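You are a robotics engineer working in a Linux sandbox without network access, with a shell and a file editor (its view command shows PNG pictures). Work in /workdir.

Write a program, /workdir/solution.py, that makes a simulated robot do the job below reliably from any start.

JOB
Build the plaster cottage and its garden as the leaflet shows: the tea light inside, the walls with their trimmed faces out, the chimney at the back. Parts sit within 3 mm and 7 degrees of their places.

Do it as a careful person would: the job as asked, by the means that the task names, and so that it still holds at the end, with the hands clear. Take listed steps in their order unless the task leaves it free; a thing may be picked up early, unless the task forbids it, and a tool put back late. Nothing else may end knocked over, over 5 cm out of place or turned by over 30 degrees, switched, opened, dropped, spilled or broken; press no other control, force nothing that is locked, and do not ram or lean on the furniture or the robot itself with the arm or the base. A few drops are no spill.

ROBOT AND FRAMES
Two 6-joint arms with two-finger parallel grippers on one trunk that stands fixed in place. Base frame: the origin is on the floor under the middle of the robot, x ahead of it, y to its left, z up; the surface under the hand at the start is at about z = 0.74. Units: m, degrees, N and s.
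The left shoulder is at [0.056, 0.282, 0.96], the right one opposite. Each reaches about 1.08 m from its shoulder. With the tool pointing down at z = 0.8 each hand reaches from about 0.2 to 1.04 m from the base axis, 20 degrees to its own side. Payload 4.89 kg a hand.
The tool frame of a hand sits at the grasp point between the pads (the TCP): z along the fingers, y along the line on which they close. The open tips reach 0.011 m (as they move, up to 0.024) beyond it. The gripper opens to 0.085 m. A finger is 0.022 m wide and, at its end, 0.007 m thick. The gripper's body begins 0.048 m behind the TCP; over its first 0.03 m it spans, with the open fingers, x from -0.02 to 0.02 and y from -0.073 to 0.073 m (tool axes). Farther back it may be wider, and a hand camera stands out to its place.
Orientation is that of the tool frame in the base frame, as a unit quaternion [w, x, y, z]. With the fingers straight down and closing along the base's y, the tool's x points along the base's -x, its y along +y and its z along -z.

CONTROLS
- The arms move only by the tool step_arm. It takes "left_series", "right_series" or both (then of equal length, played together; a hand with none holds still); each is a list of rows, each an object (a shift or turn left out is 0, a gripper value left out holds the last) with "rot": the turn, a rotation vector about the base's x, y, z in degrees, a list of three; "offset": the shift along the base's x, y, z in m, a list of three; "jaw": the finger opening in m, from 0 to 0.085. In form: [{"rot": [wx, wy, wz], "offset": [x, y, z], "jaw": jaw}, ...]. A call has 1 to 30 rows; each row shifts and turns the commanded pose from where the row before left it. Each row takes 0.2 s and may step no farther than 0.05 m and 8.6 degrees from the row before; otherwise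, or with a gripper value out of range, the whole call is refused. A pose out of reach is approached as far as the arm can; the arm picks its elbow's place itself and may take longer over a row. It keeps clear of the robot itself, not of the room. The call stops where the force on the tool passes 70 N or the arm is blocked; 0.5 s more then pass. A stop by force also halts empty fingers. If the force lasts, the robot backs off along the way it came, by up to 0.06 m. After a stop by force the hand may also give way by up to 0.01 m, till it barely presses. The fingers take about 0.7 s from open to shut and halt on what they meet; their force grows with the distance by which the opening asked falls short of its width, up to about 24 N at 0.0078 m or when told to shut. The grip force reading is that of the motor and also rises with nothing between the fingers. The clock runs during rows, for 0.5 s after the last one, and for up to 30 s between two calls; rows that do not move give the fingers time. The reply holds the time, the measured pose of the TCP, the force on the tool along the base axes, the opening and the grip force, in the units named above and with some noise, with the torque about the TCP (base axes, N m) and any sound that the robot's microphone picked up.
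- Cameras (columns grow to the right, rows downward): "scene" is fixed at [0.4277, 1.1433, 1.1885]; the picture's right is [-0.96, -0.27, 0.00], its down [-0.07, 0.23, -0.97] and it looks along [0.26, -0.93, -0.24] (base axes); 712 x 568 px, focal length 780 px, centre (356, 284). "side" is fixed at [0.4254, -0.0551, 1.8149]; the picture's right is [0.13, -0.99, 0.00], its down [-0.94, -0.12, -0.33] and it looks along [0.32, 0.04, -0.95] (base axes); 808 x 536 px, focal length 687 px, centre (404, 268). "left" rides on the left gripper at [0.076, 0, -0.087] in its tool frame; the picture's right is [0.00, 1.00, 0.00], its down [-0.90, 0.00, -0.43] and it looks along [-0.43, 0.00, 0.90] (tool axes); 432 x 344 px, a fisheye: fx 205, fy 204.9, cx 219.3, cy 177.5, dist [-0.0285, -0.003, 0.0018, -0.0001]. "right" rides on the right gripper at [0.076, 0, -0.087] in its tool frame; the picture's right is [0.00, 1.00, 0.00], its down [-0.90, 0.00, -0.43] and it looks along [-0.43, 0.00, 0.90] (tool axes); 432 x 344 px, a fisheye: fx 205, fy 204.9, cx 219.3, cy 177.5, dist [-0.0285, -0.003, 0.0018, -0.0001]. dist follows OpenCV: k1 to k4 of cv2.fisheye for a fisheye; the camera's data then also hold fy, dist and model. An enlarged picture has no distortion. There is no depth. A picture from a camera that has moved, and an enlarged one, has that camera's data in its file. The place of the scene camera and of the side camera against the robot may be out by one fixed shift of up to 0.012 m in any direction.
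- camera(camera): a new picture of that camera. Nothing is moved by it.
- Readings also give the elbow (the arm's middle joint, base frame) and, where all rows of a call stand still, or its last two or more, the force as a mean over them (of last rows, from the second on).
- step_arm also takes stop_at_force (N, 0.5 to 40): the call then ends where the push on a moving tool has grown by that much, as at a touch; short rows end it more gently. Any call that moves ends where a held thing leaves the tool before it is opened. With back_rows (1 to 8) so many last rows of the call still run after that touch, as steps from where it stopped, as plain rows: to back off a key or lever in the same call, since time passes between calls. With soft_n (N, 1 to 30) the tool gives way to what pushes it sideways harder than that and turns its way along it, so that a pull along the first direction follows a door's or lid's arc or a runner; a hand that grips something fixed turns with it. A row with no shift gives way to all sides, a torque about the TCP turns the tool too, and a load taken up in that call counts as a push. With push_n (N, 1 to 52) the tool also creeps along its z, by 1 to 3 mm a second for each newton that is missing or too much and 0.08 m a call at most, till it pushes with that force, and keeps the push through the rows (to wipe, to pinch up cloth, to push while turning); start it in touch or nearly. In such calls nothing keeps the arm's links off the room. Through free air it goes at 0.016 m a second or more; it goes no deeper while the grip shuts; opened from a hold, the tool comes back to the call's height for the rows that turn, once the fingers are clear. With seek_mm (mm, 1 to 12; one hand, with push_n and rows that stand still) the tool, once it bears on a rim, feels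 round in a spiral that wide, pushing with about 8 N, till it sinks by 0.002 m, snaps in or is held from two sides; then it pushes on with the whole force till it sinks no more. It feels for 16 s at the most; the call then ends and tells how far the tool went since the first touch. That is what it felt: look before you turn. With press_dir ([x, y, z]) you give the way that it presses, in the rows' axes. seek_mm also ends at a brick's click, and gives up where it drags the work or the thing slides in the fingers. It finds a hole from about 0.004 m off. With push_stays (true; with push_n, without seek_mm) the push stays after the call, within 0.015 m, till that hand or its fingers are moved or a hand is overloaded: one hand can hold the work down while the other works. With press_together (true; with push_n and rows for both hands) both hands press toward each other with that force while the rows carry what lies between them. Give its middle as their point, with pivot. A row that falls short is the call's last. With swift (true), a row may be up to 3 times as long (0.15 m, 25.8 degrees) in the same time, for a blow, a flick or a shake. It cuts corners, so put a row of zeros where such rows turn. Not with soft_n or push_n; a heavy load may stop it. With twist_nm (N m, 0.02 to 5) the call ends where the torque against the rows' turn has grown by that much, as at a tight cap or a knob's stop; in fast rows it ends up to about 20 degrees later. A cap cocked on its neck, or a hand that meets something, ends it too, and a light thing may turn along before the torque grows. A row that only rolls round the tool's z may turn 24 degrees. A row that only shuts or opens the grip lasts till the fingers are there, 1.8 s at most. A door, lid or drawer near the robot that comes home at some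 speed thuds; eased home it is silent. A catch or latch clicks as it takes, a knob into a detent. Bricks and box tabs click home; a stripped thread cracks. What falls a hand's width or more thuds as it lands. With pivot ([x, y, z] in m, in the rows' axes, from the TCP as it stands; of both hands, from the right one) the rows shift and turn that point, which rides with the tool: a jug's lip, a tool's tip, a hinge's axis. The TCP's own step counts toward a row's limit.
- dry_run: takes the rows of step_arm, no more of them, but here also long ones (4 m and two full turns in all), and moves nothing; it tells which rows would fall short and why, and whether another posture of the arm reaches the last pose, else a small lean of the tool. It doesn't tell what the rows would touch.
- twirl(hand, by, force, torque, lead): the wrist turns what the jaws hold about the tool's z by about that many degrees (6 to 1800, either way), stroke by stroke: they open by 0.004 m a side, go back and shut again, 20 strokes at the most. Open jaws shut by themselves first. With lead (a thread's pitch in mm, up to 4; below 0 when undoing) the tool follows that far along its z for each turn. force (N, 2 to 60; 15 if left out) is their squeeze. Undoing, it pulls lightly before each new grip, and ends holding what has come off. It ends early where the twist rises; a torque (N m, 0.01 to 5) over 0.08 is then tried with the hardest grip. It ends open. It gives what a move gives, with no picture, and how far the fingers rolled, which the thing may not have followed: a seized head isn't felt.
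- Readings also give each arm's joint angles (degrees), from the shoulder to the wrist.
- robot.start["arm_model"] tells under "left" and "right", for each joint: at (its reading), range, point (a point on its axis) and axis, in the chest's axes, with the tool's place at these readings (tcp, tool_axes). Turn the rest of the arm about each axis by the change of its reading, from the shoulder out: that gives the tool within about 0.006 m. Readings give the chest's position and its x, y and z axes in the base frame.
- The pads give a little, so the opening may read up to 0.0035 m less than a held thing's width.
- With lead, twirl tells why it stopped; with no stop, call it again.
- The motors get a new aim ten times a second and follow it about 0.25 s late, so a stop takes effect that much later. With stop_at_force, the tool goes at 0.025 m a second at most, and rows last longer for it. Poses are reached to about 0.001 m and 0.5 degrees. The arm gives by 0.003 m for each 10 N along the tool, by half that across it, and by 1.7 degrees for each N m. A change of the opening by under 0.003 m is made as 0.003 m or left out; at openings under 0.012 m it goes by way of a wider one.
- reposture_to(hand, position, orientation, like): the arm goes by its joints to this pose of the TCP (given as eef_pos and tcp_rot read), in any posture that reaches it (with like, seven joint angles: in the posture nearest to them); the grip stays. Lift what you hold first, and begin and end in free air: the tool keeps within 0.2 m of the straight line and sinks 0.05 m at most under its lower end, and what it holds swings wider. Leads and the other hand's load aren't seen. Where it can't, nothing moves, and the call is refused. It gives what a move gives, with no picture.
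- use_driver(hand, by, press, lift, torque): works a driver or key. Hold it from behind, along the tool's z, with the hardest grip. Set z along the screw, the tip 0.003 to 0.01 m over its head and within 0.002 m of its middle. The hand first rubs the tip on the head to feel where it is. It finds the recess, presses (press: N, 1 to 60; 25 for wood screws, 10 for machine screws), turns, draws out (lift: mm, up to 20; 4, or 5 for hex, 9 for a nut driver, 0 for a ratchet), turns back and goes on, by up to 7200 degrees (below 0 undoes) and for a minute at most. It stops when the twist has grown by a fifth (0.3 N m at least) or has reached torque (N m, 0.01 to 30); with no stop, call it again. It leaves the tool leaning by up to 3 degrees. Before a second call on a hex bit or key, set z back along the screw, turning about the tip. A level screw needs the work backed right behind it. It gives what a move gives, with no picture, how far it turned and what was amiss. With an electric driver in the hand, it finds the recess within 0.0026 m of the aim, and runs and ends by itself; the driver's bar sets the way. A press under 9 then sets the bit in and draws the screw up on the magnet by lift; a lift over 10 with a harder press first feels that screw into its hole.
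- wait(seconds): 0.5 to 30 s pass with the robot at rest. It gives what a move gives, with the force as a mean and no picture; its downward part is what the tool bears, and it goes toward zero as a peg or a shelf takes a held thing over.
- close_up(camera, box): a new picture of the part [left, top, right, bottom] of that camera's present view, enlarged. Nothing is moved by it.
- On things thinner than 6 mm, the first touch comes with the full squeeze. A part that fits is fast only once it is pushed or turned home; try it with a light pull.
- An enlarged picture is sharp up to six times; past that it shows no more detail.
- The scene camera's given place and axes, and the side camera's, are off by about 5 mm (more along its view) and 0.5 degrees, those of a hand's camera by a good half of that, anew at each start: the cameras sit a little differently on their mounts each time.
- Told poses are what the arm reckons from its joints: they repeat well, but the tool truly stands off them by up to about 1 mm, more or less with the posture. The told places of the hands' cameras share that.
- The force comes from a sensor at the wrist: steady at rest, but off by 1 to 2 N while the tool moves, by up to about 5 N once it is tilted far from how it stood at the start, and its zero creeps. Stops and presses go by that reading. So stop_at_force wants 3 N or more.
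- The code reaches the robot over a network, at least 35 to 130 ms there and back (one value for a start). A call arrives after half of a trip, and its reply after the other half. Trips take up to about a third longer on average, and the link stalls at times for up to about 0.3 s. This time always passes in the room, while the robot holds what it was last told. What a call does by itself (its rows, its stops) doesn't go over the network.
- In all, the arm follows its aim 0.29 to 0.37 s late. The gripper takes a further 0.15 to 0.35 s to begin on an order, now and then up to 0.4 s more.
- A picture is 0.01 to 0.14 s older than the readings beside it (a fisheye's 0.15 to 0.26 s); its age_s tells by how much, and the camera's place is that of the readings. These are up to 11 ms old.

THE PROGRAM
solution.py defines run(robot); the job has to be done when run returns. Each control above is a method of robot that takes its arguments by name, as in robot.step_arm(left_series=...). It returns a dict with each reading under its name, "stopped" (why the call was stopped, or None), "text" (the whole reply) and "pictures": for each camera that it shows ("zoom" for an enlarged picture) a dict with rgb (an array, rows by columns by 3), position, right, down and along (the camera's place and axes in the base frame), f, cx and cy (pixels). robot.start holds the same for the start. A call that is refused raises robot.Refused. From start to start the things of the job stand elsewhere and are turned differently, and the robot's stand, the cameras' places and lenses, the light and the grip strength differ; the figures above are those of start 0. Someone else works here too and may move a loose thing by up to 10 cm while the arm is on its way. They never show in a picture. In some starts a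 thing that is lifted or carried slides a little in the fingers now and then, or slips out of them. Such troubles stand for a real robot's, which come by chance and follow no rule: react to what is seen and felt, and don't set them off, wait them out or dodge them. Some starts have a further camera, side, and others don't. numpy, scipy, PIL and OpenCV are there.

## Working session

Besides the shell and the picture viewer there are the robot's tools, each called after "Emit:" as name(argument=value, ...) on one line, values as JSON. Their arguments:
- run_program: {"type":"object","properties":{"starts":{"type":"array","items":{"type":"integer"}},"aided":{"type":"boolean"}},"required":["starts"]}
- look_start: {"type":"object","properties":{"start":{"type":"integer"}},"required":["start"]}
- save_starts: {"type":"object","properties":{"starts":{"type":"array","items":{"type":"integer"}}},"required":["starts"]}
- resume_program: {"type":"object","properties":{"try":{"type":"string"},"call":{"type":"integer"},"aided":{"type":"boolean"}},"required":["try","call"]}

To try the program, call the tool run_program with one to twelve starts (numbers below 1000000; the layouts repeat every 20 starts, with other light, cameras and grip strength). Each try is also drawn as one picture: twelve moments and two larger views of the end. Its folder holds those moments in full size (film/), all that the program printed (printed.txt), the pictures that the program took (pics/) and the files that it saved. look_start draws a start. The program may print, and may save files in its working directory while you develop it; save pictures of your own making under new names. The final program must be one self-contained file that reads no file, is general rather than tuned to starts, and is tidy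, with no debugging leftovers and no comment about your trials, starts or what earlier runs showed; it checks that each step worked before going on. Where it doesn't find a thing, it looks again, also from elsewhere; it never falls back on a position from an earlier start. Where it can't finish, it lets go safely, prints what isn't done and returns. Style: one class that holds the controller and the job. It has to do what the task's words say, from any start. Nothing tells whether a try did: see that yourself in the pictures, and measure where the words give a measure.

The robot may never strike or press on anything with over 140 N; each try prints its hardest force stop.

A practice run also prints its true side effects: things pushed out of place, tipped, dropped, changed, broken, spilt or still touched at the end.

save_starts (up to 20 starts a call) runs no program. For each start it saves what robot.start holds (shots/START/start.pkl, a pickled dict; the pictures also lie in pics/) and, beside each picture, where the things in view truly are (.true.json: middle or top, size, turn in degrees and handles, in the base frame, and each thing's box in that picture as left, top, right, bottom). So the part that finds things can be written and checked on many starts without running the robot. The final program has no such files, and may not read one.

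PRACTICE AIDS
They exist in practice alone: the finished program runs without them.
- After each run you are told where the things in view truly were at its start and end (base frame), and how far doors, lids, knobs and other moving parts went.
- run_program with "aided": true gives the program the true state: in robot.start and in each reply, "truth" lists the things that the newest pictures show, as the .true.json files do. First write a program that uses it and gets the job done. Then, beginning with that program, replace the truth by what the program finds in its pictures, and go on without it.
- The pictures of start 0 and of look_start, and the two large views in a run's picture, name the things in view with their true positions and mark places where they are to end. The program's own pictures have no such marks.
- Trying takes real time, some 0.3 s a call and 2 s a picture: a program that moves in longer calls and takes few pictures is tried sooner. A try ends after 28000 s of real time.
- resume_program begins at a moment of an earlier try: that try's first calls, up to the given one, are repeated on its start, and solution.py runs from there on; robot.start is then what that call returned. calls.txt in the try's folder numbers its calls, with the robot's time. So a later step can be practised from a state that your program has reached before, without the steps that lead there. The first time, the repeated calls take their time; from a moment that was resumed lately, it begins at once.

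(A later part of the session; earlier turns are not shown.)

View /workdir/m.png

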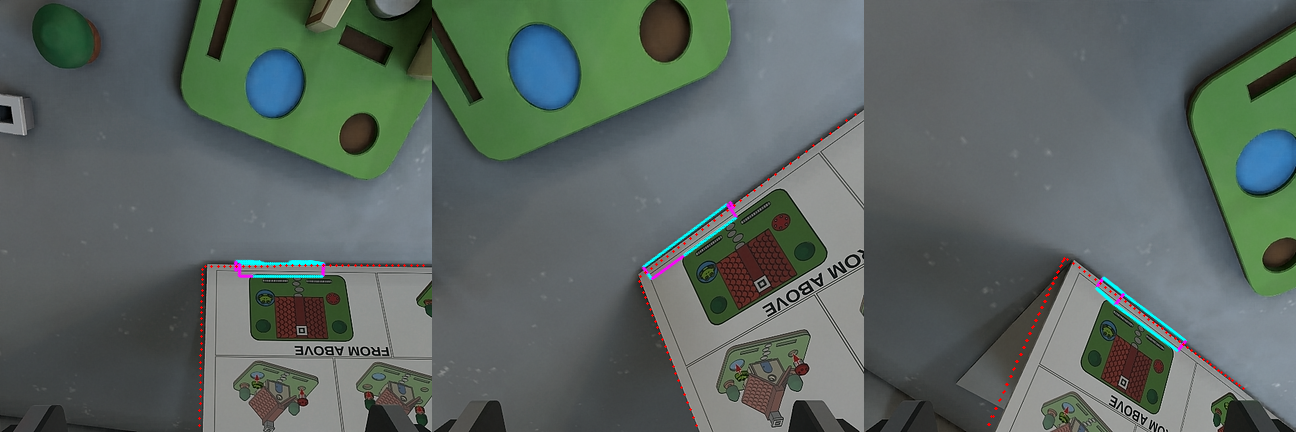

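```bash
cd /workdir && ls && wc -l src/* && cat mk.sh && cat src/a_geom.py src/b_models.py
```

```text
cal0.pkl
chk.py
cottage.py
dev.py
dump.py
ed.py
explib.py
fake.py
log.txt
m.png
m1.png
m_scene0.png
m_scene1.png
m_side0.png
m_side1.png
mk.sh
mont.py
mv.py
pics
rect.py
runs
shots
solution.py
src
src_bak1
src_bak2
src_bak3
st.py
start0
sv.py
t1.py
t10.py
t11.py
t12.py
t13.py
t14.py
t15.py
t16.py
t17.py
t18.py
t19.py
t2.py
t20.py
t21.py
t22.py
t23.py
t24.py
t25.py
t26.py
t27.py
t28.py
t29.py
t3.py
t30.py
t31.py
t32.py
t33.py
t34.py
t35.py
t4.py
t5.py
t6.py
t7.py
t8.py
t9.py
tmp
truths.py
z_exp.py
z_spy.py
z_survey.py
  204 src/a_geom.py
  176 src/b_models.py
  309 src/c_vision.py
  196 src/d_find.py
   98 src/e_arm.py
  128 src/f_plan.py
  213 src/h_robot.py
  210 src/i_look.py
  258 src/j_job.py
 1792 total
#!/bin/bash
cd /workdir; cat src/[a-y]_*.py $1 > solution.py; python3 -c "import solution" && wc -l solution.py
"""Builds the plaster cottage and its garden with two arms and their hand cameras.

Every thing is a small solid model. Colours say roughly where it stands and its edges say exactly
where. For each part a planner picks a hand and a grip that reach both ends of the move clear of
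everything else, by way of a resting place where no single grip does.
"""
from functools import lru_cache
from itertools import permutations, product, takewhile
from types import SimpleNamespace as Record

import cv2
import numpy as np
from scipy.spatial import ConvexHull
from scipy.spatial.transform import Rotation

MM = 0.001
DEG = np.pi / 180
X, Y, UP = np.eye(3)
HANDS = ("right", "left")


# ---------------------------------------------------------------- poses (4 x 4 matrices)

def pose(position=(0, 0, 0), turn=(0, 0, 0)):
    result = np.eye(4)
    result[:3, :3] = Rotation.from_rotvec(np.array(turn, float)).as_matrix()
    result[:3, 3] = position
    return result


def upright(x, y, z, yaw=0.0):
    return pose((x, y, z), (0, 0, yaw))


def invert(frame):
    return np.linalg.inv(frame)


def carry(frame, points):
    return np.asarray(points) @ frame[:3, :3].T + frame[:3, 3]


def shifted(frame, offset):
    return pose(offset) @ frame


def turn_between(first, second):
    """Rotation vector, in outer axes, that takes the first pose to the second."""
    return Rotation.from_matrix(second[:3, :3] @ first[:3, :3].T).as_rotvec()


def blend(first, second, share):
    result = pose(turn=turn_between(first, second) * share) @ first
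    result[:3, 3] = first[:3, 3] + (second - first)[:3, 3] * share
    return result


def heading(frame):
    return np.arctan2(frame[1, 0], frame[0, 0])


def tilt_of(frame):
    return np.arccos(np.clip(frame[2, 2], -1, 1))


def way_up(tool):
    """The steepest way that leaves what lies between the pads untouched."""
    return unit(UP - tool[:3, 1] * tool[2, 1])


def wrap(angle, period=2 * np.pi):
    return (angle + period / 2) % period - period / 2


def length(vectors):
    return np.linalg.norm(vectors, axis=-1)


def unit(vectors):
    return vectors / np.maximum(length(vectors), 1e-12)[..., None]


def pointing_down(yaw=0.0, lean=0.0):
    """Tool axes with the camera toward the robot at yaw 0; lean swings the fingers away from the camera."""
    return pose(turn=(0, 0, yaw)) @ pose(turn=(0, np.pi - lean, 0))


# ---------------------------------------------------------------- solid models (drawn in mm, kept in m)

def box(xs, ys, zs):
    return np.array(list(product(xs, ys, zs)), float)


def slab(outline, ys):
    return np.array([(x, y, z) for x, z in outline for y in ys], float)


def post(outline, zs):
    return np.array([(x, y, z) for x, y in outline for z in zs], float)


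def oval(x, y, rx, ry=None, count=32):
    angles = np.arange(count) * 2 * np.pi / count
    return np.c_[x + rx * np.cos(angles), y + (ry or rx) * np.sin(angles)]


def oblong(x, y, half_x, half_y, corner=0.0):
    signs = [(1, 1), (-1, 1), (-1, -1), (1, -1)]
    steps = np.linspace(0, np.pi / 2, 7) if corner else [0.0]
    return np.array([(x + sx * (half_x - corner) + corner * np.cos(k * np.pi / 2 + a),
                      y + sy * (half_y - corner) + corner * np.sin(k * np.pi / 2 + a))
                     for k, (sx, sy) in enumerate(signs) for a in steps])


def lathe(profile):
    return np.vstack([post(oval(0, 0, radius), [z]) for radius, z in profile])


def ring_edges(points, normal):
    """Edges (from, to, normal, normal, only as an outline) of a flat painted figure."""
    return [(a, b, normal, normal, False) for a, b in zip(points, np.roll(points, -1, axis=0))]


def hull_planes(points):
    """Rows (normal, offset) of the faces of a convex piece; negative values are inside."""
    return np.unique(np.round(ConvexHull(points).equations, 6), axis=0)


def outside(planes, points):
    """Roughly how far points lie outside a convex piece."""
    return (points @ planes[:, :3].T + planes[:, 3]).max(axis=-1)


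def hull_edges(points):
    hull = ConvexHull(points)
    edges = []
    for face, (corners, neighbours) in enumerate(zip(hull.simplices, hull.neighbors)):
        for k, other in enumerate(neighbours):
            first, second = hull.equations[face, :3], hull.equations[other, :3]
            if other > face and first @ second < np.cos(DEG):
                a, b = points[np.delete(corners, k)]
                edges.append((a, b, first, second, first @ second > np.cos(40 * DEG)))
    return edges


def sample_edges(edges, spacing):
    """Rows (point, direction, normal, normal, only as an outline) spread along the edges."""
    rows = []
    for a, b, first, second, outline_only in edges:
        a, b = np.array(a, float), np.array(b, float)
        count = max(1, round(length(b - a) / spacing))
        rows += [np.r_[a + (b - a) * (k + 0.5) / count, unit(b - a), first, second, outline_only] for k in range(count)]
    return np.array(rows).reshape(-1, 13)


def sample_faces(points, count):
    """Rows (point, normal) spread over the surface of a convex piece."""
    hull = ConvexHull(points)
    corners = points[hull.simplices]
    areas = length(np.cross(corners[:, 1] - corners[:, 0], corners[:, 2] - corners[:, 0]))
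    faces = np.searchsorted(np.cumsum(areas) / areas.sum(), (np.arange(count) + 0.5) / count)
    shares = np.random.default_rng(0).dirichlet((1, 1, 1), count)
    return np.c_[np.einsum("nk,nkd->nd", shares, corners[faces]), hull.equations[faces, :3]]


def spots(points, normal):
    return np.c_[points, np.tile(normal, (len(points), 1))]


def make_solid(pieces):
    """The faces of convex pieces, with a ball round each."""
    centres = np.array([(piece.min(axis=0) + piece.max(axis=0)) / 2 for piece in pieces])
    return Record(planes=[hull_planes(piece) for piece in pieces], centres=centres,
                  radii=np.array([length(piece - centre).max() for piece, centre in zip(pieces, centres)]))


def make_shape(pieces, spacing, colours=(), painted=(), drawn=(), bulk=(), rounded=False):
    """A model of convex pieces.

    colours names the colour of the first pieces, painted adds (colour, spots) and drawn further edges;
    the pieces in bulk take up room but lend no edges, and a rounded thing shows only its outline.
    """
    planes = [hull_planes(piece) for piece in pieces]

    def on_the_surface(rows, index):
        for other, faces in enumerate(planes):
            if other != index:
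                rows = rows[outside(faces, rows[:, :3]) > 0.05]
        return rows

    edges = np.vstack([on_the_surface(sample_edges(hull_edges(piece), spacing), k) for k, piece in enumerate(pieces)]
                      + [sample_edges(drawn, spacing)])
    marks = {}
    for k, colour in enumerate(colours):
        marks.setdefault(colour, []).append(on_the_surface(sample_faces(pieces[k], 160), k))
    for colour, rows in painted:
        marks.setdefault(colour, []).append(rows)
    pieces = [piece * MM for piece in (*pieces, *bulk)]
    corners = np.vstack(pieces)
    middle = (corners.min(axis=0) + corners.max(axis=0)) / 2
    return Record(points=edges[:, :3] * MM, directions=edges[:, 3:6], first=edges[:, 6:9], second=edges[:, 9:12],
                  outline_only=(edges[:, 12] > 0) | rounded, pieces=pieces, solid=make_solid(pieces),
                  marks={colour: np.vstack(rows) * [MM, MM, MM, 1, 1, 1] for colour, rows in marks.items()},
                  corners=corners, middle=middle, radius=length(corners - middle).max())


# ---------------------------------------------------------------- the kit
# A thing's origin is the middle of its foot. A panel is wide along x and has its trimmed face toward -y;
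# the base has its path toward -y, the roof its peg toward +y and the frog its eyes toward +y.

PLATE, POND, FLOOR = 16.0, 12.0, 8.0
SLOT_SIZES = {"gable": (23, 6), "wall": (19, 6), "fence": (26, 5)}
RIDGE_TOP, ROOF_SEAT, PEG = 71.0, 53.5, 34.0
LEAFLET_LEAN = 30 * DEG
FRONT = np.array([0.0, -1.0, 0.0])

# Each place of the leaflet: kind of part, then x, y, z (mm) and turn (degrees) on the base.
PLACES = {
    "tea light": ("light", 0, 28, FLOOR, 0),
    "back gable": ("heart gable", 0, 68, FLOOR, 180),
    "front gable": ("door gable", 0, -12, FLOOR, 0),
    "left wall": ("wall", -35, 28, FLOOR, -90),
    "right wall": ("wall", 35, 28, FLOOR, 90),
    "roof": ("roof", 0, 28, ROOF_SEAT, 0),
    "chimney": ("chimney", 0, 28 + PEG, ROOF_SEAT + RIDGE_TOP, 0),
    "left tree": ("tree", -86, 52, FLOOR, 0),
    "right tree": ("tree", 86, 52, FLOOR, 0),
    "frog": ("frog", 78, -22, POND, 0),
    "toadstool": ("toadstool", -80, -22, FLOOR, 0),
    "left fence": ("fence", -52, -70, FLOOR, 0),
    "right fence": ("fence", 52, -70, FLOOR, 0),
}
RACK_SLOTS = [(size, x, y) for size, y in (("gable", 65), ("wall", 0), ("fence", -65)) for x in (56, -56)]


def base_shape():
    slots = [oblong(0, y, 23, 6) for y in (68, -12)] + [oblong(x, 28, 6, 19) for x in (-35, 35)]
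    slots += [oblong(x, -70, 26, 5) for x in (-52, 52)]
    holes = slots + [oval(0, 28, 18.8), oval(-86, 52, 14.7), oval(86, 52, 14.7), oval(-80, -22, 11.7)]
    pond = oval(78, -22, 22)
    stones = [oval(1, -29, 10, 6.6), oval(-3, -46, 10.6, 7.1), oval(3, -62, 9.2, 6.1), oval(-1, -77, 9.5, 6.4)]
    drawn = [edge for figure in (*holes, pond, *stones) for edge in ring_edges(post(figure, [PLATE]), UP)]
    lawn = np.array([(x, y) for x in np.linspace(-104, 104, 20) for y in np.linspace(-78, 78, 15)])
    for figure in (*holes, pond, *stones):
        lawn = lawn[outside(hull_planes(post(figure, (-9, 9))), post(lawn, [0])) > 2]
    painted = [("green", spots(post(lawn, [PLATE]), UP)), ("blue", spots(post(oval(78, -22, 15, 9, 12), [POND]), UP)),
               ("not green", spots(post([figure.mean(axis=0) for figure in (*holes, *stones)], [PLATE - 3]), UP))]
    return make_shape([post(oblong(0, 0, 115, 88, 20), (0, PLATE))], 3, painted=painted, drawn=drawn)


def rack_shape():
    wood = post([(x, y) for x in np.linspace(-93, 93, 12) for y in np.linspace(-78, 78, 10)], [PLATE])
    around = post([(x, y) for x in np.linspace(-108, 108, 13) for y in np.linspace(-93, 93, 11) if abs(x) > 100 or abs(y) > 85], [PLATE])
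    drawn = [edge for size, x, y in RACK_SLOTS for edge in ring_edges(post(oblong(x, y, *SLOT_SIZES[size]), [PLATE]), UP)]
    return make_shape([post(oblong(0, 0, 100, 85, 4), (0, PLATE))], 3, drawn=drawn,
                      painted=[("wood", spots(wood, UP)), ("not wood", spots(around, UP))])


def gable_shape(door):
    body = [(-40, 8), (40, 8), (40, 58), (0, 98), (-40, 58)]
    trim = [(-35.3, 12.7), (35.3, 12.7), (35.3, 56), (0, 91.4), (-35.3, 56)]
    if door:
        figure = ("blue", spots(slab(oval(0, 28, 7, 11, 10), [-5]), FRONT))
    else:
        figure = ("red", spots(slab([(s * x, z) for x, z in ((17, 51), (15, 44), (9, 36), (3, 31)) for s in (1, -1)], [-5]), FRONT))
    return make_shape([slab(body, (-5, 5)), box((-22, 22), (-5, 5), (0.3, 8))], 1.5, painted=[figure],
                      drawn=ring_edges(slab(trim, [-5.1]), FRONT))


def wall_shape():
    shutters = [oblong(x, 33, 5.5, 12) for x in (-18.5, 18.5)]
    blue = slab([(x, z) for x in (-21, -16, 16, 21) for z in (27, 33, 39)], [-5])
    return make_shape([box((-34, 34), (-5, 5), (8, 56)), box((-18, 18), (-5, 5), (0.3, 8))], 1.5,
                      painted=[("blue", spots(blue, FRONT))],
                      drawn=[edge for figure in shutters for edge in ring_edges(slab(figure, [-5.1]), FRONT)])


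def fence_shape():
    pickets = [slab([(x - 4.5, 8), (x + 4.5, 8), (x + 4.5, 34), (x, 39), (x - 4.5, 34)], (-4, 4)) for x in range(-26, 27, 13)]
    rails = [box((-26, 26), (-4, 4), (8, 13)), box((-26, 26), (-4, 4), (24, 29)), box((-25, 25), (-4, 4), (0.3, 8))]
    return make_shape(pickets + rails, 1.2, ["grey"] * len(pickets))


def roof_shape():
    slopes = [slab([(0, 52.5), (s * 52.5, 0), (s * 57, 0), (s * 57, 4.3), (0, 61.3)], (-54, 54)) for s in (-1, 1)]
    ridge = box((-11, 11), (-54, 54), (51, RIDGE_TOP))
    peg = box((-5, 5), (PEG - 5, PEG + 5), (RIDGE_TOP, 80))
    return make_shape([*slopes, ridge, peg], 2, ["red", "red", "red", "grey"])


def chimney_shape():
    flue = oblong(0, 0, 5.7, 5.7)
    painted = [("dark", spots(post(oblong(0, 0, 2, 2), [28]), UP)), ("grey", spots(post(oblong(0, 0, 9, 9), [28]), UP))]
    return make_shape([box((-10.5, 10.5), (-10.5, 10.5), (0.5, 22)), box((-12.4, 12.4), (-12.4, 12.4), (22, 27.7))], 1,
                      painted=painted, drawn=ring_edges(post(flue, [28]), UP))


def light_shape():
    flame = lathe([(2, 19), (4.2, 23), (4.2, 26), (2.5, 31), (0.6, 35)])
    return make_shape([flame, lathe([(18, 0), (18, 18.8)])], 1.5, ["amber", "grey"])


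def tree_shape():
    crown = lathe([(12, 24), (16.5, 30), (16.5, 48), (11.5, 57), (5, 64)])
    return make_shape([crown, lathe([(14, 0), (14, 14)]), lathe([(5, 14), (5, 24)])], 1.5, ["leaf"], rounded=True)


def toadstool_shape():
    cap = lathe([(16, 20), (16, 27.5), (13, 33), (7, 36)])
    return make_shape([cap, lathe([(11, 0), (11, 12), (9, 20)])], 1.5, ["red"], rounded=True)


def frog_shape():
    outlines = [oval(0, 0, 19.2, 11.3), oval(-5.9, 10.6, 6.2, count=20), oval(5.9, 10.6, 6.2, count=20)]
    return make_shape([post(outline, (0.3, 8.5)) for outline in outlines], 1.2, ["lime"] * 3, rounded=True,
                      bulk=[post(oval(0, 2, 16, 12, 8), (8, 12))])


def leaflet_shape():
    """The origin is the middle of the sheet's lower edge."""
    def on_sheet(points, behind=0):
        return carry(pose(turn=(-LEAFLET_LEAN, 0, 0)), slab(points, np.atleast_1d(behind)))

    facing = carry(pose(turn=(-LEAFLET_LEAN, 0, 0)), FRONT)
    lawns = [(x + dx, z + dz) for x, z in ((-148, 215), (-52, 198), (52, 204), (154, 204), (-147, 113), (53, 113), (153, 113),
                                           (-147, 23), (-20, 28), (125, 22)) for dx, dz in ((-22, 10), (0, 0), (22, 10))]
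    paper = [(x, z) for x in (-100, 0, 100) for z in (95, 125, 160, 255)] + [(-50, 125), (-95, 40), (50, 40), (195, 50)]
    figures = (("pale green", lawns), ("not pale green", paper), ("red", [(115, 60), (135, 60), (-20, 60), (-142, 148)]))
    return make_shape([on_sheet(oblong(0, 154, 210, 154), (0, 2))], 6,
                      painted=[(colour, spots(on_sheet(points), facing)) for colour, points in figures])


SHAPES = {"base": base_shape(), "rack": rack_shape(), "leaflet": leaflet_shape(), "door gable": gable_shape(True),
          "heart gable": gable_shape(False), "wall": wall_shape(), "fence": fence_shape(), "roof": roof_shape(),
          "chimney": chimney_shape(), "light": light_shape(), "tree": tree_shape(), "toadstool": toadstool_shape(),
          "frog": frog_shape()}


# ---------------------------------------------------------------- the gripper (tool axes)

PAD_HALF, WIDEST = 11 * MM, 85 * MM
CAMERA_PLACE = np.array([0.076, 0, -0.087])


def tip_reach(opening):
    """How far the finger tips reach beyond the TCP."""
    return np.sqrt(0.0575 ** 2 - (opening / 2 - 0.0057) ** 2) - 0.033


def gripper_pieces(opening):
    """Convex pieces of the hand at this opening, the two pads first."""
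    inner, tip = opening / 2 / MM, tip_reach(opening) / MM
    knuckle = (61 + opening / MM * 0.1, -63 - opening / MM * 0.2)
    pad = [(side * x, tip - back) for x, back in ((8.5, 0), (11, 2.5), (11, 37.5)) for side in (1, -1)]
    outlines = [(7.5, [(inner + 7, tip - 6), (inner + 11, tip - 6), (inner + 13.5, tip - 13), (inner + 14, tip - 37), (inner + 7, tip - 37)]),
                (14, [(inner + 2, tip - 37.5), (inner + 15, tip - 35), (inner + 31, tip - 49), (inner + 31, tip - 57), (inner + 2, tip - 57)]),
                (19.5, [(inner + 1, tip - 42), (inner + 13, tip - 42), (20, -78), (7, -78)]),
                (12, [(inner + 31, tip - 49), knuckle, (knuckle[0] - 8, knuckle[1] - 8), (30, -88), (inner + 20, tip - 52)])]
    pieces = [slab(pad, (side * inner, side * (inner + 7.5))) for side in (1, -1)]
    pieces += [np.array([(x, side * y, z) for y, z in outline for x in (-half, half)])
               for half, outline in outlines for side in (1, -1)]
    pieces += [np.vstack([box((-20, 20), (-36, 36), [-63]), post(oval(0, 0, 39, count=12), (-85, -150))]),
               post(oval(0, 0, 45, count=12), (-150, -290)), box((-62, -35), (-20, 20), (-115, -68)),
               np.vstack([box((58, 100), (-19, 19), (-114, -72)), box([35], (-6, 6), (-120, -100))])]
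    return [piece * MM for piece in pieces]


@lru_cache(maxsize=None)
def gripper_model(millimetres):
    """Points on the hand's skin, and the pieces that its own camera sees."""
    pieces = gripper_pieces(millimetres * MM)
    skin = []
    for k, piece in enumerate(pieces):
        spacing = 4 * MM if k < 4 else 7 * MM if k < 10 else 14 * MM
        skin += [piece, sample_edges(hull_edges(piece), spacing)[:, :3], sample_faces(piece, int(ConvexHull(piece).area / spacing ** 2 / 2))[:, :3]]
    return Record(skin=np.vstack(skin), solid=make_solid(pieces[:11]))


def gripper(opening):
    return gripper_model(round(min(opening, WIDEST) / MM))
```

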